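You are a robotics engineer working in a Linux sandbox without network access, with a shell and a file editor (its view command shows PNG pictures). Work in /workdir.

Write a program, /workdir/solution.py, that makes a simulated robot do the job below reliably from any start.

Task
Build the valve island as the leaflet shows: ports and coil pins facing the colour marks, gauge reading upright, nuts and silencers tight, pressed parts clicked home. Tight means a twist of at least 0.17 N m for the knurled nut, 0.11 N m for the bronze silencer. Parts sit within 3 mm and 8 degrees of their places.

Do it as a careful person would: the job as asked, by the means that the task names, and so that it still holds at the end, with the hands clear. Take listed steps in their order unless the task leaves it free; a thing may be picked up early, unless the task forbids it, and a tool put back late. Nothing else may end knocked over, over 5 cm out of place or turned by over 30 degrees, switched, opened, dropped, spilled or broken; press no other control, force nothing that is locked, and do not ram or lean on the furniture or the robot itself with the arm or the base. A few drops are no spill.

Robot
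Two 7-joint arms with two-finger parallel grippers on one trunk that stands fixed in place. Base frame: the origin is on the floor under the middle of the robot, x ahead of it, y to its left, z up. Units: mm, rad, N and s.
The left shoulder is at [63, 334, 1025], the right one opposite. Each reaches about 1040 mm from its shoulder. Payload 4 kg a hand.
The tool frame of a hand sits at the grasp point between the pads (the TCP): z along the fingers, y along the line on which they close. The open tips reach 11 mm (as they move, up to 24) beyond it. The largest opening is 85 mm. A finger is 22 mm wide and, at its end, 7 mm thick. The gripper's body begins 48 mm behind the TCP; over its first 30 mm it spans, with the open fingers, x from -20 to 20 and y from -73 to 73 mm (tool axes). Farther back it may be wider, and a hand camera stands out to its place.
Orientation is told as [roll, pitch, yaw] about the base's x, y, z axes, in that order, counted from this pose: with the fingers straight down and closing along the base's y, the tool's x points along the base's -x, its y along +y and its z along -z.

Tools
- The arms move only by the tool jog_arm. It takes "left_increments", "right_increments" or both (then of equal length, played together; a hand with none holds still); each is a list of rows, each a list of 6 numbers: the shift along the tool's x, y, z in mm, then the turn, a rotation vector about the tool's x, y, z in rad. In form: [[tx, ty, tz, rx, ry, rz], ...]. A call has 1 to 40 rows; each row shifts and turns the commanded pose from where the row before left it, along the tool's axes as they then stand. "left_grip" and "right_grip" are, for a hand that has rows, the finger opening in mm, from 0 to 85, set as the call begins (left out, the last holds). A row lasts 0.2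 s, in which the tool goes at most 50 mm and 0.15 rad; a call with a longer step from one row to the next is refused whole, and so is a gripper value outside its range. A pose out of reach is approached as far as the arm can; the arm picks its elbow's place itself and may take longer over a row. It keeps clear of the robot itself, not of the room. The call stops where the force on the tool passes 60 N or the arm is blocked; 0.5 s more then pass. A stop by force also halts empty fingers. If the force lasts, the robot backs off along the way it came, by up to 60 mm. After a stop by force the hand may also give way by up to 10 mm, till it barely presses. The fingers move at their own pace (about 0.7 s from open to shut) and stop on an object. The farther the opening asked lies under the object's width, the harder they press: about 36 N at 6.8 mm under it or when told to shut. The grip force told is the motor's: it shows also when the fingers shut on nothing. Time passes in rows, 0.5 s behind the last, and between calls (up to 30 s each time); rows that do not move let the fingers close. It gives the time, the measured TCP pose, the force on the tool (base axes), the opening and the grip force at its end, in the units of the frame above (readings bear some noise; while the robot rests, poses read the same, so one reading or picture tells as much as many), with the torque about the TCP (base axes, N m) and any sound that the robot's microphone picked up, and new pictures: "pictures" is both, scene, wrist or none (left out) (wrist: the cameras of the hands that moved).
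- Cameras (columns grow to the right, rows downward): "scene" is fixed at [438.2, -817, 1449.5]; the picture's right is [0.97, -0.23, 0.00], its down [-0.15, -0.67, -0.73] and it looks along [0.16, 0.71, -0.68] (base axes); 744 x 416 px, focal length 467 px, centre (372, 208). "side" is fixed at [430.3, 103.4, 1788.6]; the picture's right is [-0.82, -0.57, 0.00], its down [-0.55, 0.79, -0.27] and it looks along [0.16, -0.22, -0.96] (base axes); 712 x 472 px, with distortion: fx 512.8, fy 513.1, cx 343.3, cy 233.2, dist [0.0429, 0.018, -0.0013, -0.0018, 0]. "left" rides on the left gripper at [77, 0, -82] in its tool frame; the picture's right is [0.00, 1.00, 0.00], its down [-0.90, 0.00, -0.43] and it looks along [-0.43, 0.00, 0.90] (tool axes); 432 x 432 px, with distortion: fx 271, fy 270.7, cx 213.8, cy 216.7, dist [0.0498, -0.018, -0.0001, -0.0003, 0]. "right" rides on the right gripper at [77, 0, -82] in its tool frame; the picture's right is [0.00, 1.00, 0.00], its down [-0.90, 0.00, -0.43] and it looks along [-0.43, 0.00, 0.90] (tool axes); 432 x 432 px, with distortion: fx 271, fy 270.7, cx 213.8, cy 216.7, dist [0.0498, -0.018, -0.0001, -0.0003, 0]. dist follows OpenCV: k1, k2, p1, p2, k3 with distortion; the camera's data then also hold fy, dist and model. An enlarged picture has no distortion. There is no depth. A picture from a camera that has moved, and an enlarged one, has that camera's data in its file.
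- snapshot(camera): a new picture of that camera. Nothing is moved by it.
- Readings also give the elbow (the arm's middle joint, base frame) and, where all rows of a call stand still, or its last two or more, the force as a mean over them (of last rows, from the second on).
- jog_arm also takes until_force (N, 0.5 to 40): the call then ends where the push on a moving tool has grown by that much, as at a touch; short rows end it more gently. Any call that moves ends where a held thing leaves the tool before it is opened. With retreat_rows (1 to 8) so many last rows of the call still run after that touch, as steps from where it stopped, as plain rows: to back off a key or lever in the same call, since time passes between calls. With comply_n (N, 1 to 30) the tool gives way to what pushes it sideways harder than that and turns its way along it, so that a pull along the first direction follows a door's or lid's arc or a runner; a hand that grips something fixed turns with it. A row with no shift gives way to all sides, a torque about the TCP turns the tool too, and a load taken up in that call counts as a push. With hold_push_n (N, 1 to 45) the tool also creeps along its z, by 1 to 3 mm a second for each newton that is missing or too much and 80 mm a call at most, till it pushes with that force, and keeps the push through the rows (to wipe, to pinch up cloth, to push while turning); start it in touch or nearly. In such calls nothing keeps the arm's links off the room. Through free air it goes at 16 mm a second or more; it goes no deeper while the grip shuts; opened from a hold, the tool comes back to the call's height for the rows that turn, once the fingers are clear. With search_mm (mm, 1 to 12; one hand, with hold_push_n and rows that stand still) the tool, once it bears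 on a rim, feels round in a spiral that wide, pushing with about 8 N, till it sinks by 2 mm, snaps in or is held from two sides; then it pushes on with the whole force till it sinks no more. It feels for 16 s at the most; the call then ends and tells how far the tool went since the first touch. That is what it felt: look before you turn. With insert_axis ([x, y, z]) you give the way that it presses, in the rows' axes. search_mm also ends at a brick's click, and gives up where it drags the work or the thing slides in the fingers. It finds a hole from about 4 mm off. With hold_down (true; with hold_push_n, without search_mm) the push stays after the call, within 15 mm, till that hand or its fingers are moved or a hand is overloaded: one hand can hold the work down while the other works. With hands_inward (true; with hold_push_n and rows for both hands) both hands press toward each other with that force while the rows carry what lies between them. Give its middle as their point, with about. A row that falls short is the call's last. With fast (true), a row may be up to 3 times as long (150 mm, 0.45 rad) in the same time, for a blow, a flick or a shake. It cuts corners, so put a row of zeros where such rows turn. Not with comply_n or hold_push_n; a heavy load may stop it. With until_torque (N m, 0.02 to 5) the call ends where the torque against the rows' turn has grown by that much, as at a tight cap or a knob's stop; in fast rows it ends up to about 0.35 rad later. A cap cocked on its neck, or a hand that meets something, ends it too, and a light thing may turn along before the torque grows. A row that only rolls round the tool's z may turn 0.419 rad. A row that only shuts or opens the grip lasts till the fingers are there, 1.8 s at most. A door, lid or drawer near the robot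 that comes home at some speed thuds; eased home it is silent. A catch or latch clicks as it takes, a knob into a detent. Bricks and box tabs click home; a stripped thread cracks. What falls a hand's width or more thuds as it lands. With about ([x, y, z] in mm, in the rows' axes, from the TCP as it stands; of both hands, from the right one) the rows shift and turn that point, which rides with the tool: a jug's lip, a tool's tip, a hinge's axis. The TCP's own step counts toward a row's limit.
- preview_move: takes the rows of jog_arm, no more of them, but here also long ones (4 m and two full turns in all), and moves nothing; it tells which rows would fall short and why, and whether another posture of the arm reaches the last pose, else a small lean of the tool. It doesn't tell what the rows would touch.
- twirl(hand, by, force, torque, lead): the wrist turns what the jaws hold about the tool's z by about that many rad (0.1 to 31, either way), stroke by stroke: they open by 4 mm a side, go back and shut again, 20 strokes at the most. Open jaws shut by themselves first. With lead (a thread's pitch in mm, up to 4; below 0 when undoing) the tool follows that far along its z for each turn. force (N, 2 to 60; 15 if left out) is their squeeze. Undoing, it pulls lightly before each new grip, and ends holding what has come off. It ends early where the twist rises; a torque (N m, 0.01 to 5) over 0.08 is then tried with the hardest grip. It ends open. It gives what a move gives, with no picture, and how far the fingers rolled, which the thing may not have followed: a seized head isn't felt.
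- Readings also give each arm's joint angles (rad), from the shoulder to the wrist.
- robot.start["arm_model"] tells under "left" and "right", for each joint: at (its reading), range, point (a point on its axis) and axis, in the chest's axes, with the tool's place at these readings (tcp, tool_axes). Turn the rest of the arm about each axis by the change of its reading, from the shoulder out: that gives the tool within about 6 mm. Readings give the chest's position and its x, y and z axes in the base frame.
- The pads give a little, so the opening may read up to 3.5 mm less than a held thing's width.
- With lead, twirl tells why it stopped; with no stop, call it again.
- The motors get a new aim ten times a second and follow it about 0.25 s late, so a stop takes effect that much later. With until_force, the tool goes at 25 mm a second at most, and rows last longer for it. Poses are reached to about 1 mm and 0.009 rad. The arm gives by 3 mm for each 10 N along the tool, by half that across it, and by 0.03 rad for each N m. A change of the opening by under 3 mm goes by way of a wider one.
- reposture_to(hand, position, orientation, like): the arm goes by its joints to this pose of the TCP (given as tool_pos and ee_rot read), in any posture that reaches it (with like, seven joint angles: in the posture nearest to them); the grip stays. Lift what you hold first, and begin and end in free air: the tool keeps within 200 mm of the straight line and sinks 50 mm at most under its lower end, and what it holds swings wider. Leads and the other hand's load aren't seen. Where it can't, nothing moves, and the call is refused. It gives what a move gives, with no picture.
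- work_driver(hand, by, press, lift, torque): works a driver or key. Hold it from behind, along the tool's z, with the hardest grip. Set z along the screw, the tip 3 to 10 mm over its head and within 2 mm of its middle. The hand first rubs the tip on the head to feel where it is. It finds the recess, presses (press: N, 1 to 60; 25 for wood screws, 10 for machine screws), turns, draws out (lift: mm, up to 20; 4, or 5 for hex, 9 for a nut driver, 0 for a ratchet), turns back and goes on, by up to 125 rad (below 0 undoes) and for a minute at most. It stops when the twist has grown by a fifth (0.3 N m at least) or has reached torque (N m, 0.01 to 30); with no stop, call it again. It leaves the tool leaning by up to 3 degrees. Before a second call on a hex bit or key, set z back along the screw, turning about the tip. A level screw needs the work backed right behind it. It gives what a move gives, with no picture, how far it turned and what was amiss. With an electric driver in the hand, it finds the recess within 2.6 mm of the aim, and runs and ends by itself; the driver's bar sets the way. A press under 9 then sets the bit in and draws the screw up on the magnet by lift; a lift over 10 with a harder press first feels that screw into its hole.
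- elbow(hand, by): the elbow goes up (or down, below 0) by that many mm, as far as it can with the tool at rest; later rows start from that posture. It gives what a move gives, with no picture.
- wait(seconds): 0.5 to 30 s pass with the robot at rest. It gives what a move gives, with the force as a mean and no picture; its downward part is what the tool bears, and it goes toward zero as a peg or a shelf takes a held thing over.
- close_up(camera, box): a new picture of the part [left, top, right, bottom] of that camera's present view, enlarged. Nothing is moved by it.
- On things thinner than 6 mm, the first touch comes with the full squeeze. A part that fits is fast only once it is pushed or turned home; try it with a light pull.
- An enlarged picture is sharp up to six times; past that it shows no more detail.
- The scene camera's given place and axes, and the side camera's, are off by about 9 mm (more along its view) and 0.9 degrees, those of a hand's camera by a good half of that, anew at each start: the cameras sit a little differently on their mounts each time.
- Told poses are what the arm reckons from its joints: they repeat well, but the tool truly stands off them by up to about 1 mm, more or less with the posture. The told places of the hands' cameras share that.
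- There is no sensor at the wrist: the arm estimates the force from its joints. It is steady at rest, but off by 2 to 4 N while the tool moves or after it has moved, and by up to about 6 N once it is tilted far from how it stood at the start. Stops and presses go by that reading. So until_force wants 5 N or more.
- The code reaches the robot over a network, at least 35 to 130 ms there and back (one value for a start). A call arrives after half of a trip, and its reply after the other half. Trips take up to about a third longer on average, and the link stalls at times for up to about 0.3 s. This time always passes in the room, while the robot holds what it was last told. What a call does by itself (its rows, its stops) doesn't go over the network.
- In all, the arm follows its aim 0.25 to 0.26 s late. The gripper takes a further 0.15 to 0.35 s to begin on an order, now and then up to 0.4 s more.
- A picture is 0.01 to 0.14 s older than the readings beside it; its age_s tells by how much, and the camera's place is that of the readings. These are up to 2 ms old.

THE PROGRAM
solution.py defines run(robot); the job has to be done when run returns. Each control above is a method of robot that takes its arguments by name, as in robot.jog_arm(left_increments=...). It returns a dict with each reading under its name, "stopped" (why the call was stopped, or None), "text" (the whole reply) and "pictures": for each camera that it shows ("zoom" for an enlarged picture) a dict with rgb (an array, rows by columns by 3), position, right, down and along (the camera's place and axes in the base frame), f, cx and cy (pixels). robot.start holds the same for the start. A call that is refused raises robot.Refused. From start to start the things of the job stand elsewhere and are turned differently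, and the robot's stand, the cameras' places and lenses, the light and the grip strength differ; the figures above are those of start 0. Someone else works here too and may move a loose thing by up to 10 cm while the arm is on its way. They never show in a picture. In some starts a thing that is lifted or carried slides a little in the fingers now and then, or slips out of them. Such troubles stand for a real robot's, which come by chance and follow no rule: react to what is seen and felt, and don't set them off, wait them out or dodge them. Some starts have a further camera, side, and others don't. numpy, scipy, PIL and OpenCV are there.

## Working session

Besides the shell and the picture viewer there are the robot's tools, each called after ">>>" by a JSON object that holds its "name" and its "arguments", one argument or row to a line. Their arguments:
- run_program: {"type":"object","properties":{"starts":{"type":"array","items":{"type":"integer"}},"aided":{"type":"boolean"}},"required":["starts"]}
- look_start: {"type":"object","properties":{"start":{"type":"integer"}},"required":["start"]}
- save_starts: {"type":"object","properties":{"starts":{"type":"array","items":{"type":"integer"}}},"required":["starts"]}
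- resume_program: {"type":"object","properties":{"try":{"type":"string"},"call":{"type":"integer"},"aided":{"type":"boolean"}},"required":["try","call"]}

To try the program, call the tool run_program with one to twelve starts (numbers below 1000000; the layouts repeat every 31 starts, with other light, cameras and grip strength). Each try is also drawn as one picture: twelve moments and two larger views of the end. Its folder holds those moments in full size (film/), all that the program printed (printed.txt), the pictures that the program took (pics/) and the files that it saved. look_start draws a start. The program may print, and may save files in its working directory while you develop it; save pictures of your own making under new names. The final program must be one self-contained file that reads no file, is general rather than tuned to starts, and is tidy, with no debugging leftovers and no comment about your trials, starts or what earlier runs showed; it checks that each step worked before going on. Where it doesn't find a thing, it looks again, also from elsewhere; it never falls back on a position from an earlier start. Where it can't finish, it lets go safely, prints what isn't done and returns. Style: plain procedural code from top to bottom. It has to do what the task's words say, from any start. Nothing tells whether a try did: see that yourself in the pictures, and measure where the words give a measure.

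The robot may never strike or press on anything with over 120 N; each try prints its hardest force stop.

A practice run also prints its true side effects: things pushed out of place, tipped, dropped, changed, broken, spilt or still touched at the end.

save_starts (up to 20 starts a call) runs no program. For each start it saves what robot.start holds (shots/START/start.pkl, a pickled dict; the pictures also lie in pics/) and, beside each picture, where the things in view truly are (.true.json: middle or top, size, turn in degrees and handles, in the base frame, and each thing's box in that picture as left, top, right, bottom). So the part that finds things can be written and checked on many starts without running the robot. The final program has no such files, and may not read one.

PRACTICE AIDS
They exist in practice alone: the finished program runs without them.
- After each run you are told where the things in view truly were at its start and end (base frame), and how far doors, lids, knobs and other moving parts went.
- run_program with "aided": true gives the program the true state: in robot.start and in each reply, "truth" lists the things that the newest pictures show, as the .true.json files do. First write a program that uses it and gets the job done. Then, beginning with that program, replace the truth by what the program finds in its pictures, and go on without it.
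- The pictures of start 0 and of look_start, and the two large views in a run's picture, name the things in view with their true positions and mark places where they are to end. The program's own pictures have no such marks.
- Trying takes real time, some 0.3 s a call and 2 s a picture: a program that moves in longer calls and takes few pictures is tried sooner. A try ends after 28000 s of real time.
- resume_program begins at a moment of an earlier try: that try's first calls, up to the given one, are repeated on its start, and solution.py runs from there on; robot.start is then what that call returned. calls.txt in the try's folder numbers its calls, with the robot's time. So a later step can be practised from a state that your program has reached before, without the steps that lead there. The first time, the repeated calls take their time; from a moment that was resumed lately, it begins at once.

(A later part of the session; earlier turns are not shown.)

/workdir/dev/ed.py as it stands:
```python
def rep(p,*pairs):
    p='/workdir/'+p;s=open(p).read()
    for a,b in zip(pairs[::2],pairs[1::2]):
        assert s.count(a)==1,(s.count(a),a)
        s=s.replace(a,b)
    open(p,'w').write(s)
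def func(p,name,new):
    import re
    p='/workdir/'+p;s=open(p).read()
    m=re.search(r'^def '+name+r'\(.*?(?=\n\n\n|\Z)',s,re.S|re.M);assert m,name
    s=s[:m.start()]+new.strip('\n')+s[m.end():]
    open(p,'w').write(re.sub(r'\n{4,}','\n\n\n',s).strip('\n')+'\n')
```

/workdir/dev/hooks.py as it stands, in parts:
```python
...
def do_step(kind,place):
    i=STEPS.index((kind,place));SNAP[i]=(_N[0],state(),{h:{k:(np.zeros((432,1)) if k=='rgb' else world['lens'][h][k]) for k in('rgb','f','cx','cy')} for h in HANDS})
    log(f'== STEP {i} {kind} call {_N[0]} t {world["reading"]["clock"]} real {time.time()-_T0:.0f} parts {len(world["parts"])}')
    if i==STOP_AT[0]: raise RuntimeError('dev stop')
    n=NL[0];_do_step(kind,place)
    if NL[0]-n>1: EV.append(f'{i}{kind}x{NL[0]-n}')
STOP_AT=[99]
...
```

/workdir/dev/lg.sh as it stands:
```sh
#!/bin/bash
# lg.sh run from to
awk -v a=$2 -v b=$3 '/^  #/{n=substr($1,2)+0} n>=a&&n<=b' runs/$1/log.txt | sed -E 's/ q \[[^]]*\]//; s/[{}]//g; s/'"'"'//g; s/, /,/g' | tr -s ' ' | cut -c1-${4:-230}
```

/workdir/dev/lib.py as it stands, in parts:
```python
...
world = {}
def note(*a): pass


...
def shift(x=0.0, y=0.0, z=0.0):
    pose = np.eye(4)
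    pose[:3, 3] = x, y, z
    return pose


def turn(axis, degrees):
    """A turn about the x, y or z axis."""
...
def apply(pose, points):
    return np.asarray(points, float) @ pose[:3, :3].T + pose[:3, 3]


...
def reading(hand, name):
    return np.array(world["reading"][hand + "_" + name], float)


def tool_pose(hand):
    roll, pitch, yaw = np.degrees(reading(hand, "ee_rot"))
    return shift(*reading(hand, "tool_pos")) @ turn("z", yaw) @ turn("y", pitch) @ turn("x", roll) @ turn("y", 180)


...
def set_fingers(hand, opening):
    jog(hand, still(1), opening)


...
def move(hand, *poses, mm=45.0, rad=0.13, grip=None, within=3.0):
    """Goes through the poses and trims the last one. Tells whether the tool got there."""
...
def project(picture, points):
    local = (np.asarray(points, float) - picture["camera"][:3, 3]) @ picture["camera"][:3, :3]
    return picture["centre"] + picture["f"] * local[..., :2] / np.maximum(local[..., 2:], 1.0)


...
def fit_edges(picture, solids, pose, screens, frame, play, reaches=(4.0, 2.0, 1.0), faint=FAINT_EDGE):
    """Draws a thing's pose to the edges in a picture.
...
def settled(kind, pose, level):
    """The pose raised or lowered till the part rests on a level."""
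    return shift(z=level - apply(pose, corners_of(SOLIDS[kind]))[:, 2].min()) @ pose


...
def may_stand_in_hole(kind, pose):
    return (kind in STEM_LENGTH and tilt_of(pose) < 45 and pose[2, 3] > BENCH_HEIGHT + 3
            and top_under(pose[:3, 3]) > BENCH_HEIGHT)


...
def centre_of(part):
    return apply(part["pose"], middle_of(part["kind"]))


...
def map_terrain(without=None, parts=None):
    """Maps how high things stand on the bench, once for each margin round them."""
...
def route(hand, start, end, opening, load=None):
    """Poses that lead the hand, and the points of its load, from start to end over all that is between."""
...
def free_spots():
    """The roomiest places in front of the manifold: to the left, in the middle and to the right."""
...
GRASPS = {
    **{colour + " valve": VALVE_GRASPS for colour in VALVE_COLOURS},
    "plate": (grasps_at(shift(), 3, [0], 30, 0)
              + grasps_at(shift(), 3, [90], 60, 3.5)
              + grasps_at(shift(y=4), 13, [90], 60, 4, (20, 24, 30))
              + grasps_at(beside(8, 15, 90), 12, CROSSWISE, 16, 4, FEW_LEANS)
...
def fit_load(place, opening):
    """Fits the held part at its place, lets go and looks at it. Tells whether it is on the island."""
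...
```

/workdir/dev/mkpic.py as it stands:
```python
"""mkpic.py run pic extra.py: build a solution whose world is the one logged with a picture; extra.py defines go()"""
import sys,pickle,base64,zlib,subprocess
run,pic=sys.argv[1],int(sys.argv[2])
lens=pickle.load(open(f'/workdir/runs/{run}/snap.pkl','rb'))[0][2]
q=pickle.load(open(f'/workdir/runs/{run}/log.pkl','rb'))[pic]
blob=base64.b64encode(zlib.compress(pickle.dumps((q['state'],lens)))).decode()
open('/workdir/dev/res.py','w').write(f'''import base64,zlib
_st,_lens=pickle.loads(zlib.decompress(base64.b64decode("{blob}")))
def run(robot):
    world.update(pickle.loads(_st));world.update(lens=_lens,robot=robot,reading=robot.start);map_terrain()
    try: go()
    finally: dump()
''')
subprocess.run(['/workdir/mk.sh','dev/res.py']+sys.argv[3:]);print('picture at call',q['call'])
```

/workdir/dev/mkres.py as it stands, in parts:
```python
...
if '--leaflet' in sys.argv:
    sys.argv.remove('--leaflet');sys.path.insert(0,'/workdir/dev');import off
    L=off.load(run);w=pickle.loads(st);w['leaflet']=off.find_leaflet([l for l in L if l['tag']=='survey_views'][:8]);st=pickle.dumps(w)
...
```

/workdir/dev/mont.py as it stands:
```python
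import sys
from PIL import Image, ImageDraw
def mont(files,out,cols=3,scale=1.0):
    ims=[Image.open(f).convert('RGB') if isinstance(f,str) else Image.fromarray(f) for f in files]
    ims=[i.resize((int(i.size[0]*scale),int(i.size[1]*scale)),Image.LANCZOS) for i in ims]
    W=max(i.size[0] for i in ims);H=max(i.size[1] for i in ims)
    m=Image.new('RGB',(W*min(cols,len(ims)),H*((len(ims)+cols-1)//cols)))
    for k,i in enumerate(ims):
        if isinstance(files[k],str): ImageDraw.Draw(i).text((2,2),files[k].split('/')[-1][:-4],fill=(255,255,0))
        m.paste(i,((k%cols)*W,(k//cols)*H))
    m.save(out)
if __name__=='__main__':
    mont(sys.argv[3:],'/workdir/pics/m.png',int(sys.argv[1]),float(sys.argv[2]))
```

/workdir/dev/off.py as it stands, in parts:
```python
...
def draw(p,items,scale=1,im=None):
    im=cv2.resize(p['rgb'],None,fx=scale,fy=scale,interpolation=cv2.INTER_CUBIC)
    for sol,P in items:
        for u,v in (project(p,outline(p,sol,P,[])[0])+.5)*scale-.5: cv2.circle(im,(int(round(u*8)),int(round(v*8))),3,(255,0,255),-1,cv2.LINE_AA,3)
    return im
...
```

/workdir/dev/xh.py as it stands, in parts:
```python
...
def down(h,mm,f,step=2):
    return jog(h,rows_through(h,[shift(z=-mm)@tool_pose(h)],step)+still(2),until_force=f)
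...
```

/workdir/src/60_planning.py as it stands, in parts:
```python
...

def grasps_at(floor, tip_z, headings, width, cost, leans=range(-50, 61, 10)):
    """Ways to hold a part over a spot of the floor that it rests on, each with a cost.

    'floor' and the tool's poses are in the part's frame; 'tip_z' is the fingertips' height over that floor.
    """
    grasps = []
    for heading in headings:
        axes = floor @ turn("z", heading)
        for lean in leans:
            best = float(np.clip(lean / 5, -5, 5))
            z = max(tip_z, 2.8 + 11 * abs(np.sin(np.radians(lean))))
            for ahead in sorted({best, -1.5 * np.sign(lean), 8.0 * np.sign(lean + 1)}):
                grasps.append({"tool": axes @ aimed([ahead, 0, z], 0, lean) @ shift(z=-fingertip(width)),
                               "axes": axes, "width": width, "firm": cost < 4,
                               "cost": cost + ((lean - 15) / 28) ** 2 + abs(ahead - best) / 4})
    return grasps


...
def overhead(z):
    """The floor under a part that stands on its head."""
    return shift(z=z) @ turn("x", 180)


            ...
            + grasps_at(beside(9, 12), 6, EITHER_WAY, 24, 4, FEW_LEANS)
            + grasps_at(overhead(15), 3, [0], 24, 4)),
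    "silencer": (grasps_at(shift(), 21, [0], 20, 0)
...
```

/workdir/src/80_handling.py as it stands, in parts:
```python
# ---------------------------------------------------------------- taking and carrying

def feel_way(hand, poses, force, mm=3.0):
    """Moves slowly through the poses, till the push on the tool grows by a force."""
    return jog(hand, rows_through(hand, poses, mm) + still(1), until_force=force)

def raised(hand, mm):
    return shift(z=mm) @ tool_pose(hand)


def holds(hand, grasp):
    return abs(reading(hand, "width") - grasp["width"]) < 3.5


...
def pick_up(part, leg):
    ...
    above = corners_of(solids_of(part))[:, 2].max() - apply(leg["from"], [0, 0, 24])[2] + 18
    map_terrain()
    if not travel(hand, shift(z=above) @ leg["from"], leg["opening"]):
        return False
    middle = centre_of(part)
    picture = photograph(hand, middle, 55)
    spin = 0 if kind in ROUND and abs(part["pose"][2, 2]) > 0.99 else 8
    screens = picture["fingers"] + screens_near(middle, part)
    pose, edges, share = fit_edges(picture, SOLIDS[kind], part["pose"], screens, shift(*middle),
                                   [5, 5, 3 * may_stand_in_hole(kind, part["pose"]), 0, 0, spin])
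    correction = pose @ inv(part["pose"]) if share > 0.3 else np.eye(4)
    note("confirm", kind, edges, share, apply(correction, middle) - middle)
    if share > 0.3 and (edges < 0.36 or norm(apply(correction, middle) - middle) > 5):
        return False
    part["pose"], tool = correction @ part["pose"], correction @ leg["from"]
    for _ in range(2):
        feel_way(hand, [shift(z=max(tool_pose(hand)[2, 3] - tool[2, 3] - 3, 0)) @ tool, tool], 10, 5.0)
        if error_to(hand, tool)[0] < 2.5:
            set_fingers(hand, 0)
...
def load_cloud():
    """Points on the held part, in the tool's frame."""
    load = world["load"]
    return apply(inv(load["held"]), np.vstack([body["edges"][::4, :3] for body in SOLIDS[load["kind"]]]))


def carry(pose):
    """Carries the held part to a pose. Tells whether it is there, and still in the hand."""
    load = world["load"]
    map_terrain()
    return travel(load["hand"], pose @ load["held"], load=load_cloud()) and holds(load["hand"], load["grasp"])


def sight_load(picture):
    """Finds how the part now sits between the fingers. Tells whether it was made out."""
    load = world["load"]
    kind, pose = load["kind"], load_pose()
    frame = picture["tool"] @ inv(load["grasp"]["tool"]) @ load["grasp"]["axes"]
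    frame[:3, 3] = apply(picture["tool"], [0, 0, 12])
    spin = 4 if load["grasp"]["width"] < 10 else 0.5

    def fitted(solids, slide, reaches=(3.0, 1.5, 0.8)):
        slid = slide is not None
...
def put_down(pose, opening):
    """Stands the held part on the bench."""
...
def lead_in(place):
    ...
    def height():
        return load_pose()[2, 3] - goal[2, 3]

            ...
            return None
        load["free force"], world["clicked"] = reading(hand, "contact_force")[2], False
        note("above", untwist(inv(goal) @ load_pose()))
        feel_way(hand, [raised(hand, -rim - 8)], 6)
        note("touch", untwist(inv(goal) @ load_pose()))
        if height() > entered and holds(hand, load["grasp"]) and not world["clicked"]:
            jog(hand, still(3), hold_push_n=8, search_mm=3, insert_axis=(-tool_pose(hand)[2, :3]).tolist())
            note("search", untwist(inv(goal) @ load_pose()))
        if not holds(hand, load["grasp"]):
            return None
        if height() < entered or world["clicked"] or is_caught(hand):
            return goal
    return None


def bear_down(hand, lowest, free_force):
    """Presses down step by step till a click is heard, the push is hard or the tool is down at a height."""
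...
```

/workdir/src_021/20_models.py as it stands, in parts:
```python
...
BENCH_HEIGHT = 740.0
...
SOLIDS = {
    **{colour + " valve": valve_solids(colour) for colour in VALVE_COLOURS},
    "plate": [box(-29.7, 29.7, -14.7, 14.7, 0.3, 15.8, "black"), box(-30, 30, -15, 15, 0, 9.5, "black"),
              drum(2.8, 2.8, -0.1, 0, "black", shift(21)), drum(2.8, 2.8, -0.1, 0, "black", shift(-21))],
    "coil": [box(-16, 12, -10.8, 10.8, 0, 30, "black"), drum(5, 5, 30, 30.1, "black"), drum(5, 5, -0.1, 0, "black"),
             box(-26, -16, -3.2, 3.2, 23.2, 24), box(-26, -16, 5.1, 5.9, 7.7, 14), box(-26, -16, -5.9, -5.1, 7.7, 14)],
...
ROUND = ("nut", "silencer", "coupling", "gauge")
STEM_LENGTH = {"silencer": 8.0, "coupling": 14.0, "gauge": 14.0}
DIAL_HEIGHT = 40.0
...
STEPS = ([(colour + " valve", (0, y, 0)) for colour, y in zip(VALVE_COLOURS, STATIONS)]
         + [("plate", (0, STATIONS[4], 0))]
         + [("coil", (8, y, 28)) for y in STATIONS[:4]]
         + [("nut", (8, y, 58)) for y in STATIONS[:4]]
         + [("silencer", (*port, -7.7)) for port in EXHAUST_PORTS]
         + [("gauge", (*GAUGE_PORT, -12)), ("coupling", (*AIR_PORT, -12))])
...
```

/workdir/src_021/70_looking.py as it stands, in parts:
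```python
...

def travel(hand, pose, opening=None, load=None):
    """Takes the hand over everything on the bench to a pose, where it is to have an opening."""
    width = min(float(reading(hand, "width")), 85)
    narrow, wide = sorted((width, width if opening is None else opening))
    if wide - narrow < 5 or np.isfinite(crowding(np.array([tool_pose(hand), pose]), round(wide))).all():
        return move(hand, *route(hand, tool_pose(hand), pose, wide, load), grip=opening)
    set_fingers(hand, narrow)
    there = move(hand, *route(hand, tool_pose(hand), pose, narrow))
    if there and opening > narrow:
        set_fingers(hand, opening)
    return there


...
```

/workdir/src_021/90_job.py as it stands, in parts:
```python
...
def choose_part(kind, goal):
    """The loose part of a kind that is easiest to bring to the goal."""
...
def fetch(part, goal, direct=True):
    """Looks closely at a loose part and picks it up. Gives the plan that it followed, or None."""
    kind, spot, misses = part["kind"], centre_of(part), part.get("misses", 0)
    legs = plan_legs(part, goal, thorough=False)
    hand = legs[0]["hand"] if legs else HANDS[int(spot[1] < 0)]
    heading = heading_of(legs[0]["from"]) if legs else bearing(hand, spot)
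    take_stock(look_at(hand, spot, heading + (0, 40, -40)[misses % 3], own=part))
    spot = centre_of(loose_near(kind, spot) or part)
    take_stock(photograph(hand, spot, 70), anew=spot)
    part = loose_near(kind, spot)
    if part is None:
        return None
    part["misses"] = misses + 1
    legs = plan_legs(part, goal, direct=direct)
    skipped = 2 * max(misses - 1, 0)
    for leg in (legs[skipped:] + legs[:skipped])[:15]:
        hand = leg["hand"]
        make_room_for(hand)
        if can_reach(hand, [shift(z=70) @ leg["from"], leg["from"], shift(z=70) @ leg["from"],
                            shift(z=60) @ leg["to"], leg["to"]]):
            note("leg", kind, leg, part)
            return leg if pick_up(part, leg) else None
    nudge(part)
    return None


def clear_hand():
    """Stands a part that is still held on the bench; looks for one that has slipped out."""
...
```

>>> {"name": "resume_program", "arguments": {
  "try": "021_start70",
  "call": 234
}}

```text
start 70: the program ran to its end; ended at 428 s after 3 calls; force stops 0; side effects: vm nut3 is still touched; picture: runs/024_start70/film.png
truly, at the start (base frame, mm): solenoid coil middle [510.0, 254.0, 755.0], turned 151.0 degrees; solenoid coil middle [656.0, 341.0, 755.0], turned -95.0 degrees; solenoid coil middle [599.0, -70.0, 755.0], turned -129.0 degrees; solenoid coil middle [578.0, -128.0, 755.0], turned -14.0 degrees; red valve middle [617.0, -9.0, 775.0], turned 108.0 degrees; knurled nut middle [572.0, -349.0, 747.0], turned 91.0 degrees; yellow valve middle [657.0, 229.0, 775.0], turned -1.0 degrees; knurled nut middle [505.0, -329.0, 747.0], turned 119.0 degrees; green valve middle [787.0, 180.0, 775.0], turned 163.0 degrees; knurled nut middle [672.0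, -562.0, 747.0], turned 163.0 degrees; blue valve middle [557.0, 69.0, 775.0], turned 36.0 degrees; knurled nut middle [625.0, -149.0, 747.0], turned 87.0 degrees; blanking plate middle [792.0, -559.0, 748.0], turned -148.0 degrees; bronze silencer middle [847.0, -473.0, 762.0], turned 153.0 degrees; bronze silencer middle [740.0, -299.0, 751.0], turned 14.0 degrees; air coupling middle [608.0, -200.0, 751.0], turned -100.0 degrees
truly, at the end (base frame, mm): solenoid coil middle [720.0, -80.0, 819.0], turned -89.0 degrees; solenoid coil middle [720.0, 28.0, 819.0], turned -89.0 degrees; solenoid coil middle [720.0, 82.0, 819.0], turned -89.0 degrees; solenoid coil middle [720.0, -26.0, 819.0], turned -90.0 degrees; red valve middle [714.0, 82.0, 811.0], turned -90.0 degrees; knurled nut middle [572.0, -349.0, 747.0], turned 91.0 degrees; yellow valve middle [714.0, 28.0, 811.0], turned -90.0 degrees; knurled nut middle [505.0, -329.0, 747.0], turned 119.0 degrees; green valve middle [714.0, -26.0, 811.0], turned -89.0 degrees; knurled nut middle [672.0, -562.0, 747.0], turned 163.0 degrees; blue valve middle [714.0, -80.0, 811.0], turned -90.0 degrees; knurled nut middle [706.0, 84.0, 870.0], turned 128.0 degrees; blanking plate middle [718.0, -134.0, 784.0], turned -90.0 degrees; bronze silencer middle [847.0, -473.0, 762.0], turned 153.0 degrees; bronze silencer middle [740.0, -299.0, 751.0], turned 14.0 degrees; air coupling middle [608.0, -200.0, 751.0], turned -100.0 degrees
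e/go/set_fingers {'left': 1, 'left_grip': 21.9} t 420.2 [621.2, -143.4, 769.3] -60/30 F [1.3, 0.2, 0.5] M -0.06 w 24.4 8.5 q [ 0.1  1.4 -1.2  1.3  1.4  0.8 -0.4] el 1117  
  #2 _run_code/go/move {'left': 18} t 424.4 [699.0, 85.6, 892.3] -20/30 F [1.9, 0.0, 0.0] M -0.03
```

```bash
cd /workdir && cat > /tmp/e3.py <<'E'
import sys;sys.path.insert(0,'/workdir/dev')
from ed import *
func('src/80_handling.py','carry','''
def carry(pose):
    """Carries the held part to a pose. Tells whether it is there, and still in the hand.

    On the way it is held lightly, since a hard grip would flick it off the bench if it slipped.
    """
    load = world["load"]
    hand = load["hand"]
    width = float(reading(hand, "width"))
    map_terrain()
    way = route(hand, tool_pose(hand), pose @ load["held"], width, load_cloud())
    set_fingers(hand, width - LIGHT_SQUEEZE)
    there = move(hand, *way, mm=30)
    set_fingers(hand, 0)
    return there and holds(hand, load["grasp"])
''')
rep('src/80_handling.py','''# ---------------------------------------------------------------- taking and carrying
''','''# ---------------------------------------------------------------- taking and carrying

LIGHT_SQUEEZE = 3.0     # how far the opening lies under a part's width while it is carried

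''',
'''    pose, edges, share = fit_edges(picture, SOLIDS[kind], part["pose"], screens, shift(*middle),
                                   [5, 5, 3 * may_stand_in_hole(kind, part["pose"]), 0, 0, spin])
''','''    play = [5, 5, 3 * may_stand_in_hole(kind, part["pose"]), 0, 0, spin]
    pose, edges, share = fit_edges(picture, SOLIDS[kind], part["pose"], screens, shift(*middle), play)
    if kind in TURNED_OVER and spin:
        other, other_edges, _ = fit_edges(picture, SOLIDS[kind], pose @ TURNED_OVER[kind], screens, shift(*middle), play)
        note("way up", edges - other_edges)
        if other_edges > max(edges + 0.01, 0.4):
            part["pose"] = other
            return False
''',
'''        if not holds(hand, load["grasp"]):
            return None
        if height() < entered''','''        if not holds(hand, load["grasp"]):
            return None
        if kind == "nut" and height() < 3.5:
            # A nut that slides down past the thread's start is upside down.
            load["held"] = TURNED_OVER[kind] @ load["held"]
            move(hand, raised(hand, rim + 15), mm=5, within=25)
            return None
        if height() < entered''')
rep('src/70_looking.py','def travel(hand, pose, opening=None, load=None):','def travel(hand, pose, opening=None):','pose, wide, load), grip','pose, wide), grip')
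rep('src/20_models.py','STEM_LENGTH =','''# Parts that look much the same either way up, and the turn that takes the one way to the other.
TURNED_OVER = {kind: shift(z=height) @ turn("x", 180) for kind, height in (("plate", 15.8), ("coil", 30), ("nut", 15))}
STEM_LENGTH =''')
rep('src/90_job.py','''    kind, spot, misses = part["kind"], centre_of(part), part.get("misses", 0)
''','''    kind, spot, way_up, misses = part["kind"], centre_of(part), part["pose"][:3, 2], part.get("misses", 0)
''','''    part["misses"] = misses + 1
''','''    if kind in TURNED_OVER and part["pose"][:3, 2] @ way_up < -0.5:
        part["pose"] = part["pose"] @ TURNED_OVER[kind]
    part["misses"] = misses + 1
''')
E
python3 /tmp/e3.py
cat > dev/x22.py <<'E'
def invert(kind):
    firm=[g['firm'] for g in GRASPS[kind]]
    for g in GRASPS[kind]: g['firm']=True
    part=choose_part(kind,world['bench']@shift(*dict(STEPS)[kind]));map_terrain()
    goal=settled(kind,shift(*free_spots()[0])@turn('z',-20)@TURNED_OVER[kind],BENCH_HEIGHT)
    for _ in range(4):
        leg=fetch(part,goal)
        if not leg: print('no leg',kind);break
        put_down(leg['end'],leg['release'])
        if world['load']: clear_hand();print('lost',kind);break
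        part=world['parts'][-1]
        if leg['last']:
            part['pose']=part['pose']@TURNED_OVER[kind];print('inverted',kind,goal[:2,3]);break
    for g,f in zip(GRASPS[kind],firm): g['firm']=f
def bring_forward():
    for k in ('plate','coil','nut'): invert(k)
STOP_AT[0]=13
E
python3 dev/mkres.py 021_start62 4 dev/x22.py
```

```text
call 132
```

>>> {"name": "resume_program", "arguments": {
  "try": "021_start62",
  "call": 132
}}

```text
start 62: the program ran to its end; ended at 1371 s after 642 calls; force stops 0; side effects: none; picture: runs/025_start62/film.png
truly, at the start (base frame, mm): solenoid coil middle [629.0, -87.0, 755.0], turned 36.0 degrees; solenoid coil middle [588.0, 8.0, 755.0], turned -8.0 degrees; solenoid coil middle [705.0, -51.0, 755.0], turned 1.0 degrees; solenoid coil middle [608.0, -329.0, 755.0], turned 146.0 degrees; red valve middle [551.0, 256.0, 775.0], turned 1.0 degrees; knurled nut middle [599.0, 90.0, 747.0], turned -144.0 degrees; yellow valve middle [757.0, 208.0, 775.0], turned -78.0 degrees; knurled nut middle [827.0, -303.0, 747.0], turned 104.0 degrees; green valve middle [657.0, 256.0, 775.0], turned -27.0 degrees; knurled nut middle [577.0, -220.0, 747.0], turned -6.0 degrees; blue valve middle [864.0, 210.0, 775.0], turned -128.0 degrees; knurled nut middle [688.0, -126.0, 747.0], turned -78.0 degrees; blanking plate middle [573.0, -452.0, 748.0], turned 67.0 degrees; bronze silencer middle [664.0, -446.0, 762.0], turned 87.0 degrees; bronze silencer middle [526.0, -331.0, 762.0], turned 21.0 degrees; air coupling middle [572.0, -139.0, 766.0], turned -69.0 degrees
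truly, at the end (base frame, mm): solenoid coil middle [769.0, 83.0, 819.0], turned -91.0 degrees; solenoid coil middle [770.0, -80.0, 819.0], turned -91.0 degrees; solenoid coil middle [769.0, -27.0, 819.0], turned -90.0 degrees; solenoid coil middle [770.0, 28.0, 819.0], turned -90.0 degrees; red valve middle [764.0, 82.0, 811.0], turned -90.0 degrees; knurled nut middle [776.0, -80.0, 842.0], turned -106.0 degrees; yellow valve middle [764.0, 28.0, 811.0], turned -90.0 degrees; knurled nut middle [776.0, -26.0, 842.0], turned 74.0 degrees; green valve middle [764.0, -26.0, 811.0], turned -90.0 degrees; knurled nut middle [776.0, 82.0, 842.0], turned 50.0 degrees; blue valve middle [764.0, -80.0, 811.0], turned -90.0 degrees; knurled nut middle [776.0, 28.0, 842.0], turned -78.0 degrees; blanking plate middle [768.0, -134.0, 784.0], turned 90.0 degrees; bronze silencer middle [664.0, -446.0, 762.0], turned 87.0 degrees; bronze silencer middle [526.0, -331.0, 762.0], turned 21.0 degrees; air coupling middle [572.0, -139.0, 766.0], turned -69.0 degrees
inverted plate [607. 220.]
inverted coil [607. 316.]
inverted nut [607. 407.]
Not done: dev stop; a silencer is not fitted; a silencer is not fitted; a gauge is not fitted; a coupling is not fitted.
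t 1371 real 1059 cpu 144 ['4platex3', '5coilx2', '7coilx2', '8coilx2', '12nutx6']
```

```bash
cd /workdir && grep -E "^>> (LEG|way up|in hand|touch|twist|sits|bear)|== STEP" runs/025_start62/log.txt | tr -s ' ' | cut -c1-120 | sed 's/>> //'
```

```text
LEG plate right c19.5 w60 o74/74 67/60>90/-30 STAGE [ 573.52 -451.03 740.1 ] tilt0 score0.70
way up 0.25
in hand plate 0.83 [-0.48 -0.21 0.15] [ 0.06 -0.65 -0.41]
LEG plate right c5.9 w60 o74/74 -90/-40>70/50 [ 646.9 -261.45 755. ] tilt90 score0.45
way up 0.11
in hand plate 0.81 [ 0.55 -0.44 -0.36] [-0. 0.14 -0.05]
LEG coil right c18.1 w22 o36/36 82/40>-120/-50 STAGE [589.72 14.56 740.1 ] tilt0 score0.65
way up 0.05
in hand coil 0.76 [-0.3 0.53 0.6 ] [-0.04 0.04 0.1 ]
LEG coil left c8.0 w22 o36/36 -120/40>160/-50 [613.53 15.72 752. ] tilt90 score0.67
way up 0.27
in hand coil 0.72 [-0.17 0.17 -0.26] [ 0. -0.28 0.04]
LEG nut left c19.3 w24 o38/38 -80/50>60/-40 STAGE [599.93 90.64 740.1 ] tilt0 score0.67
in hand nut 0.8 [-0.45 0.18 0.08] [0.03 0.01 0.03]
LEG nut left c8.9 w24 o38/38 -119/-40>-90/50 [602.82 117.21 751.9 ] tilt90 score0.35
way up 0.05
in hand nut 0.57 [ 1.05 0.69 -0.16] [0.02 0.05 0.1 ]
== STEP 4 plate call 239 t 454.3 real 309 parts 17
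LEG plate left c6.7 w30 o44/39 -20/40>-0/40 [607.87 220.22 740.1 ] tilt0 score0.62
way up -0.05
LEG plate left c25.2 w60 o74/74 70/50>90/-40 STAGE [607.59 220.2 755.8 ] tilt180 score0.56
way up 0.08
in hand plate 0.82 [ 0.13 -0.24 -2.53] [-0.07 -0.61 0.16]
LEG plate right c9.7 w60 o74/74 -90/-40>90/50 [607.79 230.52 755. ] tilt90 score0.66
way up 0.29
in hand plate 0.88 [ 0.61 0. -0.86] [ 0.02 -6.16 -0.23]
touch [-0.42 1.21 1.1 0.01 0. 0. ]
bear True 1.35 11.3
sits plate 0.94 [-0.08 -0.18 0.48] [0.2 0.02 0.15]
== STEP 5 coil call 293 t 540.8 real 380 parts 17
LEG coil left c1.0 w22 o36/36 -20/20>-0/20 [606.55 316.36 740.1 ] tilt0 score0.52
way up -0.13
LEG coil right c6.2 w22 o36/36 126/30>-0/30 [625.91 -81.18 740.1 ] tilt0 score0.54
way up 0.09
in hand coil 0.69 [1.03 0.3 0.89] [-0.05 2.34 -0. ]
touch [-0.97 0.39 1.59 -0. -0. -0. ]
sits coil 0.82 [-0.74 0.75 1.16] [-0.03 0.5 -0.15]
== STEP 6 coil call 323 t 586.9 real 415 parts 17
LEG coil right c6.6 w22 o36/36 56/-30>180/-30 [ 604.93 -334.48 740.1 ] tilt0 score0.67
way up 0.18
in hand coil 0.7 [-2.4 0.08 -0.48] [0.05 0.19 0.03]
touch [-0.61 0.31 0.09 0.01 -0. 0. ]
sits coil 0.79 [0.21 0.73 1.45] [-0.04 0.26 0.08]
== STEP 7 coil call 346 t 626.9 real 445 parts 17
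LEG coil left c17.9 w38 o52/52 1/30>-60/30 STAGE [705.35 -43.31 740.1 ] tilt0 score0.59
way up 0.14
in hand coil 0.71 [ 0.17 -0.22 0.61] [ 0.01 0.06 -0.11]
LEG coil right c1.9 w22 o36/36 30/20>-0/20 [607.75 1.14 740.1 ] tilt0 score0.65
way up 0.11
in hand coil 0.67 [0.25 0.52 0.53] [-0.02 0.18 -0. ]
touch [ 0.42 -0.51 0.52 0. 0. 0. ]
sits coil 0.84 [-0.87 -0.63 1.3 ] [0.03 0.42 0.09]
== STEP 8 coil call 387 t 689.9 real 492 parts 17
LEG coil left c20.7 w22 o36/36 160/-50>-60/40 STAGE [606.49 316.51 770.1 ] tilt180 score0.53
way up 0.28
in hand coil 0.79 [1.16 0.47 0.76] [-0.11 -2.75 0.11]
LEG coil right c8.2 w22 o36/36 -60/-40>-0/50 [598.91 14.86 752. ] tilt90 score0.53
way up 0.16
in hand coil 0.63 [0.54 0.2 0.55] [ 0.09 0.14 -0.13]
touch [ 0.52 0.74 0.59 0. -0.01 -0.01]
sits coil 0.84 [0.43 0.77 1.16] [-0.11 0.44 -0.3 ]
== STEP 9 nut call 433 t 774.0 real 554 parts 17
LEG nut left c0.8 w24 o38/38 -80/30>-0/30 [ 577.93 -220.21 740.1 ] tilt0 score0.68
in hand nut 0.71 [ 1.71 -0.08 0.06] [0. 0.03 0. ]
touch [ 1.48 -1.24 13.9 -0.01 -0. -0. ]
twist 0.32
sits nut 0.8 [ 0.2 -0.32 0.08] [ 0.04 -0.03 0. ]
== STEP 10 nut call 511 t 912.6 real 665 parts 17
LEG nut left c1.3 w24 o38/38 -20/30>-0/30 [ 688.73 -126.1 740.1 ] tilt0 score0.66
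in hand nut 0.74 [-0.03 -0. 0.03] [-0.02 0.12 0. ]
touch [ 0.51 -0.03 7.03 -0. -0. 0. ]
twist 0.39
sits nut 0.79 [ 0.11 -0.24 -0.04] [-0. -0.02 -0. ]
== STEP 11 nut call 588 t 1032.6 real 761 parts 17
LEG nut right c4.1 w24 o38/38 60/30>50/30 [ 827.86 -302.53 740.1 ] tilt0 score0.68
in hand nut 0.75 [ 0.24 -0.06 0.12] [ 0. -0.03 -0. ]
touch [ 0.42 0.4 7.47 0. -0. -0.01]
twist 0.2
twist 0.1
twist 0.31
sits nut 0.82 [ 0.21 -0.15 0.14] [-0.11 0.07 -0. ]
== STEP 12 nut call 661 t 1152.0 real 862 parts 17
LEG nut left c18.3 w24 o38/38 -60/50>-120/-40 STAGE [607.88 407.42 755.1 ] tilt180 score0.58
LEG nut left c18.2 w24 o38/38 -60/50>-120/-40 STAGE [613.46 398.73 755.1 ] tilt180 score0.52
LEG nut left c18.9 w24 o38/33 -40/40>-120/-50 STAGE [619.64 390.64 755.1 ] tilt180 score0.56
LEG nut left c19.3 w24 o38/33 -40/40>120/-50 STAGE [633.5 381.14 755.1 ] tilt180 score0.51
LEG nut left c19.7 w24 o38/38 -70/60>-117/-29 STAGE [642.38 374.9 755.1 ] tilt180 score0.53
in hand nut 0.66 [-0.29 0.89 -0.48] [0.04 2.9 0.13]
LEG nut left c4.3 w24 o38/38 59/-40>-20/50 [604.78 209.49 751.9 ] tilt90 score0.41
way up 0.33
in hand nut 0.8 [1.15 0.22 0.07] [0.03 0.01 0.03]
touch [ 0.15 0.29 7.99 0. -0. 0. ]
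twist 0.26
sits nut 0.8 [0.14 0.54 0.14] [-0.02 -0.02 0. ]
== STEP 13 silencer call 773 t 1368.0 real 1058 parts 17
```

```bash
cd /workdir && dev/lg.sh 025_start62 668 712 150 | grep -vE "preview|close_up|look_at"
```

```text
>> LEG nut left c18.3 w24 o38/38 -60/50>-120/-40 STAGE [607.88 407.42 755.1 ] tilt180 score0.58
 #669 pick_up/travel/move left: 17,left_grip: 38.0 t 1170.7 [598.5,424.4,788.9] -60/50 F [-1.5,-1.3,1.1] M 0.12 w 38.1 0.2 el 997 
>> confirm nut 0.62 1.0 [ 0.18 -0.25 -0. ]
 #671 fetch/pick_up/feel_way left: 6,until_force: 10 t 1172.8 [597.5,424.4,766.7] -60/50 F [-2.3,-2.4,1.0] M 0.48 w 38.1 0.0 el 983 
 #672 fetch/pick_up/set_fingers left: 1,left_grip: 0.0 t 1174.2 [597.6,424.6,767.7] -60/50 F [-2.2,0.0,1.6] M 0.21 w 0.0 16.1 el 984 
 #673 pick_up/let_go/set_fingers left: 1,left_grip: 38.0 t 1175.4 [598.0,423.5,766.2] -60/50 F [-0.6,-1.1,0.4] M 0.11 w 38.1 0.2 el 983 
 #674 pick_up/let_go/move left: 2 t 1176.5 [597.8,424.0,788.7] -60/50 F [-2.1,-1.9,0.8] M 0.31 w 38.1 0.0 el 999 
 #679 park/travel/move left: 10 t 1190.0 [448.5,399.7,1000.0] 0/5 F [0.1,0.4,0.4] M -0.17 w 85.2 0.0 el 1404 
>> LEG nut left c18.2 w24 o38/38 -60/50>-120/-40 STAGE [613.46 398.73 755.1 ] tilt180 score0.52
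 #681 pick_up/travel/move left: 16,left_grip: 38.0 t 1194.0 [603.7,415.5,787.8] -60/50 F [-2.0,0.2,0.1] M 0.12 w 37.6 0.0 el 1024 
>> confirm nut 0.64 1.0 [ 0.02 -0.45 -0. ]
 #683 fetch/pick_up/feel_way left: 6,until_force: 10 t 1196.0 [604.1,415.6,767.0] -60/50 F [-3.4,-0.2,1.6] M 0.31 w 37.6 0.1 el 1011 
 #684 fetch/pick_up/set_fingers left: 1,left_grip: 0.0 t 1197.4 [604.1,416.0,767.8] -60/50 F [-2.2,0.1,2.6] M 0.12 w 0.0 16.8 el 1011 
 #685 pick_up/let_go/set_fingers left: 1,left_grip: 38.0 t 1198.8 [604.1,416.1,766.8] -60/50 F [-1.5,-2.4,0.5] M 0.17 w 38.1 0.1 el 1010 
 #686 pick_up/let_go/move left: 2 t 1199.8 [604.0,415.8,788.9] -60/50 F [-1.3,0.3,0.0] M 0.1 w 38.1 0.0 el 1022 
>> LEG nut left c18.9 w24 o38/33 -40/40>-120/-50 STAGE [619.64 390.64 755.1 ] tilt180 score0.56
 #692 pick_up/travel/move left: 4,left_grip: 38.0 t 1210.4 [606.0,400.9,791.8] -40/40 F [-0.4,0.1,-0.2] M -0.01 w 38.4 0.0 el 1184 
>> confirm nut 0.54 1.0 [ 0.3 -0.37 -0. ]
 #694 fetch/pick_up/feel_way left: 7,until_force: 10 t 1212.6 [606.8,401.0,767.6] -40/40 F [-1.9,-0.7,-0.7] M 0.15 w 38.4 0.1 el 1174 
 #695 fetch/pick_up/set_fingers left: 1,left_grip: 0.0 t 1214.0 [606.8,401.0,767.6] -40/40 F [-0.9,-1.5,0.2] M 0.16 w 0.0 15.3 el 1174 
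 #696 pick_up/let_go/set_fingers left: 1,left_grip: 38.0 t 1215.2 [606.8,401.0,767.6] -40/40 F [-1.4,-2.3,1.1] M 0.25 w 38.1 0.0 el 1174 
 #697 pick_up/let_go/move left: 2 t 1216.2 [607.6,400.8,792.1] -40/40 F [-0.4,-1.5,-0.8] M -0.06 w 38.1 0.1 el 1184 
 #702 park/travel/move left: 6 t 1228.7 [449.7,399.4,999.2] 0/5 F [0.6,0.9,-0.7] M -0.12 w 85.2 0.0 el 1434 
 #703 fetch/make_room_for/park position: [450.0,400.0,1000.0],like: [-1.1,0.6,-1.5,1.8,0.7,1.3,-0.5],orientation: [0.0,0.1,3.1] t 1231.6 [450.2,400.1,
>> LEG nut left c19.3 w24 o38/33 -40/40>120/-50 STAGE [633.5 381.14 755.1 ] tilt180 score0.51
 #705 pick_up/travel/move left: 12,left_grip: 38.0 t 1234.8 [619.9,392.5,791.3] -40/40 F [-2.0,-0.8,0.4] M -0.04 w 38.1 0.0 el 1144 
>> confirm nut 0.54 1.0 [ 0.06 -0.01 -0. ]
 #707 fetch/pick_up/feel_way left: 7,until_force: 10 t 1237.1 [621.3,391.2,768.3] -40/40 F [0.3,0.0,1.3] M -0.14 w 38.1 0.0 el 1134 
 #708 fetch/pick_up/set_fingers left: 1,left_grip: 0.0 t 1242.7 [621.7,391.7,771.3] -40/40 F [-2.0,0.1,4.2] M -0.09 w 0.0 11.0 el 1132 
 #709 pick_up/let_go/set_fingers left: 1,left_grip: 38.0 t 1244.3 [621.6,391.7,771.4] -40/40 F [-1.2,-0.4,-0.3] M -0.04 w 38.1 0.1 el 1132 
 #710 pick_up/let_go/move left: 2 t 1245.3 [620.8,391.9,791.9] -40/40 F [-0.7,0.4,-1.0] M -0.21 w 38.1 0.0 el 1144 
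```

```bash
cd /workdir && cat > /tmp/e4.py <<'E'
import sys;sys.path.insert(0,'/workdir/dev')
from ed import *
rep('src/60_planning.py','def grasps_at(floor, tip_z, headings, width, cost, leans=range(-50, 61, 10)):','def grasps_at(floor, tip_z, headings, width, cost, leans=range(-50, 61, 10), beyond=5):',
"""'tip_z' is the fingertips' height over that floor.
""","""'tip_z' is the fingertips' height over that floor.
    Leaning fingers reach past the spot, at best by up to 'beyond'.
""",'np.clip(lean / 5, -5, 5)','np.clip(lean / 5, -beyond, beyond)',
'grasps_at(overhead(15), 3, [0], 24, 4)','grasps_at(overhead(15), 3, [0], 24, 4, beyond=9)')
E
python3 /tmp/e4.py
cat > dev/x20.py <<'E'
def go():
    hand='left';place=(8,0,58)
    move(hand,raised(hand,30),mm=5)
    print(fit_load(place,38))
    if world['load']: clear_hand()
    do_step('nut',(8,0.0,58));do_step('nut',(8,-54.0,58));print(world['faults'],EV)
E
python3 dev/mkpic.py 021_start68 96 dev/x20.py; sed -i "s/world\['lens'\]\[h\]\[k\]) for k/world['lens'][h][k]) for k/" dev/hooks.py
```

```text
picture at call 439
```

>>> {"name": "resume_program", "arguments": {
  "try": "021_start68",
  "call": 443
}}

```text
start 68: the program ran to its end; ended at 1443 s after 355 calls; force stops 0; side effects: none; picture: runs/026_start68/film.png
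truly, at the start (base frame, mm): solenoid coil middle [626.0, -12.0, 755.0], turned -111.0 degrees; solenoid coil middle [509.0, 71.0, 755.0], turned 153.0 degrees; solenoid coil middle [544.0, -131.0, 755.0], turned -137.0 degrees; solenoid coil middle [645.0, -156.0, 755.0], turned 64.0 degrees; red valve middle [774.0, 243.0, 775.0], turned 145.0 degrees; knurled nut middle [574.0, 114.0, 747.0], turned -105.0 degrees; yellow valve middle [573.0, 414.0, 775.0], turned -170.0 degrees; knurled nut middle [577.0, -238.0, 747.0], turned 28.0 degrees; green valve middle [835.0, 400.0, 775.0], turned 69.0 degrees; knurled nut middle [786.0, -190.0, 747.0], turned -167.0 degrees; blue valve middle [627.0, 314.0, 775.0], turned 20.0 degrees; knurled nut middle [539.0, -288.0, 747.0], turned 157.0 degrees; blanking plate middle [555.0, -360.0, 748.0], turned -108.0 degrees; bronze silencer middle [628.0, -257.0, 762.0], turned -113.0 degrees; bronze silencer middle [644.0, -331.0, 762.0], turned 0.0 degrees; air coupling middle [643.0, 55.0, 766.0], turned 165.0 degrees
truly, at the end (base frame, mm): solenoid coil middle [720.0, 132.0, 819.0], turned -90.0 degrees; solenoid coil middle [719.0, 78.0, 819.0], turned -90.0 degrees; solenoid coil middle [719.0, 24.0, 819.0], turned -90.0 degrees; solenoid coil middle [719.0, -30.0, 819.0], turned -91.0 degrees; red valve middle [714.0, 132.0, 811.0], turned -91.0 degrees; knurled nut middle [726.0, 132.0, 842.0], turned -70.0 degrees; yellow valve middle [714.0, 78.0, 811.0], turned -90.0 degrees; knurled nut middle [726.0, 24.0, 842.0], turned 136.0 degrees; green valve middle [714.0, 24.0, 811.0], turned -90.0 degrees; knurled nut middle [726.0, 78.0, 842.0], turned -47.0 degrees; blue valve middle [714.0, -30.0, 811.0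], turned -90.0 degrees; knurled nut middle [726.0, -30.0, 842.0], turned -89.0 degrees; blanking plate middle [718.0, -84.0, 784.0], turned -90.0 degrees; bronze silencer middle [628.0, -257.0, 762.0], turned -113.0 degrees; bronze silencer middle [644.0, -331.0, 762.0], turned 0.0 degrees; air coupling middle [643.0, 55.0, 766.0], turned 165.0 degrees
False
[] ['11nutx5', '#187 stopped in row 11 (right hand): the held thing lef', '12nutx7']
```

```bash
cd /workdir && grep -E "^>> (LEG|way up|in hand|touch|twist|sits|bear)|== STEP" runs/026_start68/log.txt | tr -s ' ' | cut -c1-120 | sed 's/>> //'
```

```text
in hand nut 0.67 [ 0.77 0.06 -0.07] [-0. -0.04 -0. ]
touch [ 0.25 0.39 0.54 -0. -0.01 0.01]
in hand nut 0.61 [-0.87 -0.06 -4.87] [-0. -0.95 0. ]
== STEP 11 nut call 18 t 776.4 real 27 parts 16
LEG nut left c18.6 w24 o38/38 -90/50>60/-40 STAGE [556.73 -0.05 755.1 ] tilt180 score0.57
LEG nut left c18.5 w24 o38/38 -90/50>60/-40 STAGE [558.26 -10.95 755.1 ] tilt180 score0.53
LEG nut left c19.0 w24 o38/33 -70/40>-120/-50 STAGE [559.38 -21.66 755.1 ] tilt180 score0.52
LEG nut right c19.3 w24 o38/33 70/40>-120/-50 STAGE [562.86 -32.88 755.1 ] tilt180 score0.52
in hand nut 0.49 [-0.25 0.66 -0.23] [0.03 0.02 0.07]
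LEG nut left c3.7 w24 o38/38 64/-40>-40/50 [554.79 212.64 751.9 ] tilt90 score0.42
way up 0.29
in hand nut 0.8 [ 0.94 0.16 -0.09] [ 0.02 -0.01 0.02]
touch [ 0.16 -0.12 9. -0.01 -0. -0. ]
twist 0.35
sits nut 0.79 [0.39 0.24 0.12] [-0.01 -0.05 0. ]
== STEP 12 nut call 159 t 1068.7 real 271 parts 16
LEG nut right c0.3 w24 o38/38 50/30>60/30 [ 473.16 -336.18 740.1 ] tilt0 score0.65
LEG nut right c0.3 w24 o38/38 50/30>60/30 [ 522.97 -278.34 740.1 ] tilt0 score0.53
in hand nut 0.66 [-0.17 -0.45 -0.19] [-0.01 0.05 0. ]
touch [0.85 0.26 0.48 0. 0. 0. ]
in hand nut 0.49 [-0.17 -0.23 -0.22] [-0.04 0.04 -0. ]
LEG nut left c18.6 w24 o38/38 -90/50>60/-40 STAGE [556.62 0.27 755.1 ] tilt180 score0.61
LEG nut left c18.6 w24 o38/38 -90/50>60/-40 STAGE [558.8 -11.4 755.1] tilt180 score0.54
LEG nut left c19.0 w24 o38/33 -70/40>-120/-50 STAGE [561.29 -22.6 755.1 ] tilt180 score0.51
LEG nut right c19.3 w24 o38/33 70/40>-120/-50 STAGE [567.1 -33.03 755.1 ] tilt180 score0.50
in hand nut 0.54 [-0.68 -0.01 -0.26] [ 0. 0.02 -0. ]
LEG nut left c3.7 w24 o38/38 62/-40>-40/50 [552.36 212.2 751.9 ] tilt90 score0.37
way up 0.3
in hand nut 0.8 [ 0.99 0.03 -0.01] [ 0.01 -0.02 0.01]
touch [-0.07 -0.04 8.95 -0. -0. -0. ]
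twist 0.37
sits nut 0.79 [0.32 0.2 0.17] [-0.01 -0.08 0. ]
```

```bash
cd /workdir && dev/lg.sh 026_start68 20 84 150 | grep -E "feel_way|pick_up/set_fin|pick_up close|LEG|put_down" | cut -c1-140; grep -B1 "way up" runs/026_start68/log.txt | head -1
```

```text
>> LEG nut left c18.6 w24 o38/38 -90/50>60/-40 STAGE [556.73 -0.05 755.1 ] tilt180 score0.57
 #25 fetch/pick_up close_up pic4
 #26 fetch/pick_up/feel_way left: 6,until_force: 10 t 792.6 [556.2,18.4,766.7] -90/50 F [-0.2,1.2,-0.3] M -0.1 w 38.5 0.0 el 1006 
 #27 fetch/pick_up/set_fingers left: 1,left_grip: 0.0 t 794.0 [556.6,18.8,767.6] -90/50 F [1.4,2.2,2.1] M -0.11 w 0.0 28.6 el 1006 
>> LEG nut left c18.5 w24 o38/38 -90/50>60/-40 STAGE [558.26 -10.95 755.1 ] tilt180 score0.53
 #38 fetch/pick_up close_up pic7
 #39 fetch/pick_up/feel_way left: 6,until_force: 10 t 824.3 [556.6,7.6,766.6] -90/50 F [1.4,1.3,0.2] M -0.27 w 38.0 0.0 el 1007 
 #40 fetch/pick_up/set_fingers left: 1,left_grip: 0.0 t 825.8 [557.2,8.6,766.9] -90/50 F [1.2,2.1,0.9] M -0.22 w 0.0 32.2 el 1007 
>> LEG nut left c19.0 w24 o38/33 -70/40>-120/-50 STAGE [559.38 -21.66 755.1 ] tilt180 score0.52
 #51 fetch/pick_up close_up pic10
 #52 fetch/pick_up/feel_way left: 7,until_force: 10 t 853.7 [553.1,-6.9,768.1] -70/40 F [0.7,1.0,-0.6] M -0.14 w 38.0 0.0 el 1199 
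 #53 fetch/pick_up/set_fingers left: 1,left_grip: 0.0 t 855.1 [553.1,-6.7,770.0] -70/40 F [-0.1,1.9,2.5] M -0.12 w 0.0 29.8 el 1201 
>> LEG nut right c19.3 w24 o38/33 70/40>-120/-50 STAGE [562.86 -32.88 755.1 ] tilt180 score0.52
 #63 fetch/pick_up close_up pic13
 #64 fetch/pick_up/feel_way right: 7,until_force: 10 t 877.8 [556.9,-48.0,767.9] 70/40 F [-0.1,-2.1,1.2] M -0.07 w 37.5 0.0 el 1175 
 #65 fetch/pick_up/set_fingers right: 1,right_grip: 0.0 t 879.3 [556.9,-48.1,768.3] 70/40 F [0.0,-2.3,2.0] M -0.11 w 23.5 40.0 el 1175 
 #66 put_down/carry/set_fingers right: 1,right_grip: 20.5 t 880.7 [556.8,-48.1,768.4] 70/40 F [-0.3,-2.1,1.3] M -0.16 w 23.5 9.9 el 1175 
 #67 put_down/carry/move right: 31 t 887.5 [546.1,201.1,794.5] -120/-50 F [-2.9,-2.9,-1.2] M -0.28 w 23.2 9.5 el 1209 
 #68 put_down/carry/set_fingers right: 1,right_grip: 0.0 t 888.7 [546.0,201.1,794.4] -120/-50 F [-3.1,-2.5,-1.2] M -0.29 w 23.2 36.9 el 1209
 #69 go/put_down close_up pic14
 #70 go/put_down/move right: 2 t 890.5 [545.5,201.0,780.2] -120/-50 F [-0.9,-2.2,-1.2] M -0.08 w 23.2 36.9 el 1195 
 #71 go/put_down/feel_way right: 8,until_force: 6 t 892.7 [545.5,202.2,768.9] -120/-50 F [-1.2,-2.6,3.0] M -0.01 w 23.2 36.9 el 1185 
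 #72 put_down/let_go/set_fingers right: 1,right_grip: 33.0 t 893.9 [545.3,201.8,765.8] -120/-50 F [-1.6,-2.2,-0.2] M -0.1 w 32.8 0.1 el 1182
 #73 put_down/let_go/move right: 3 t 895.1 [545.2,201.7,837.0] -120/-50 F [-0.7,-2.0,-0.2] M -0.09 w 32.8 0.1 el 1251 
>> LEG nut left c3.7 w24 o38/38 64/-40>-40/50 [554.79 212.64 751.9 ] tilt90 score0.42
 #83 fetch/pick_up close_up pic17
 #84 fetch/pick_up/feel_way left: 8,until_force: 10 t 927.4 [567.6,236.7,771.5] 63/-40 F [0.5,2.5,0.4] M 0.14 w 38.5 0.1 el 1129 
  #83 fetch/pick_up close_up pic17
```

```bash
cd /workdir && cat > /tmp/crop.py <<'E'
import sys;sys.path.insert(0,'/workdir/dev')
from off import *
L=load('026_start68')
tiles=[]
for i in (4,10,16):
    p=L[i];w=pickle.loads(L[i if i!=16 else 17]['state']);part=min([q for q in w['parts'] if q['kind']=='nut'],key=lambda q:norm(q['pose'][:2,3]-p['tool'][:2,3]))
    pt=centre_of(part);u,v=project(p,pt);z=apply(inv(p['camera']),pt)[2];h=int(22*p['f']/z)
    im=draw(p,[(SOLIDS['nut'],part['pose'])],3)
    tiles.append(cv2.resize(cv2.getRectSubPix(im,(6*h,6*h),(3*float(u),3*float(v))),(500,500),interpolation=cv2.INTER_AREA))
cv2.imwrite('pics/m.png',np.hstack(tiles)[...,::-1])
E
python3 /tmp/crop.py
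```

```text
(no output)
```

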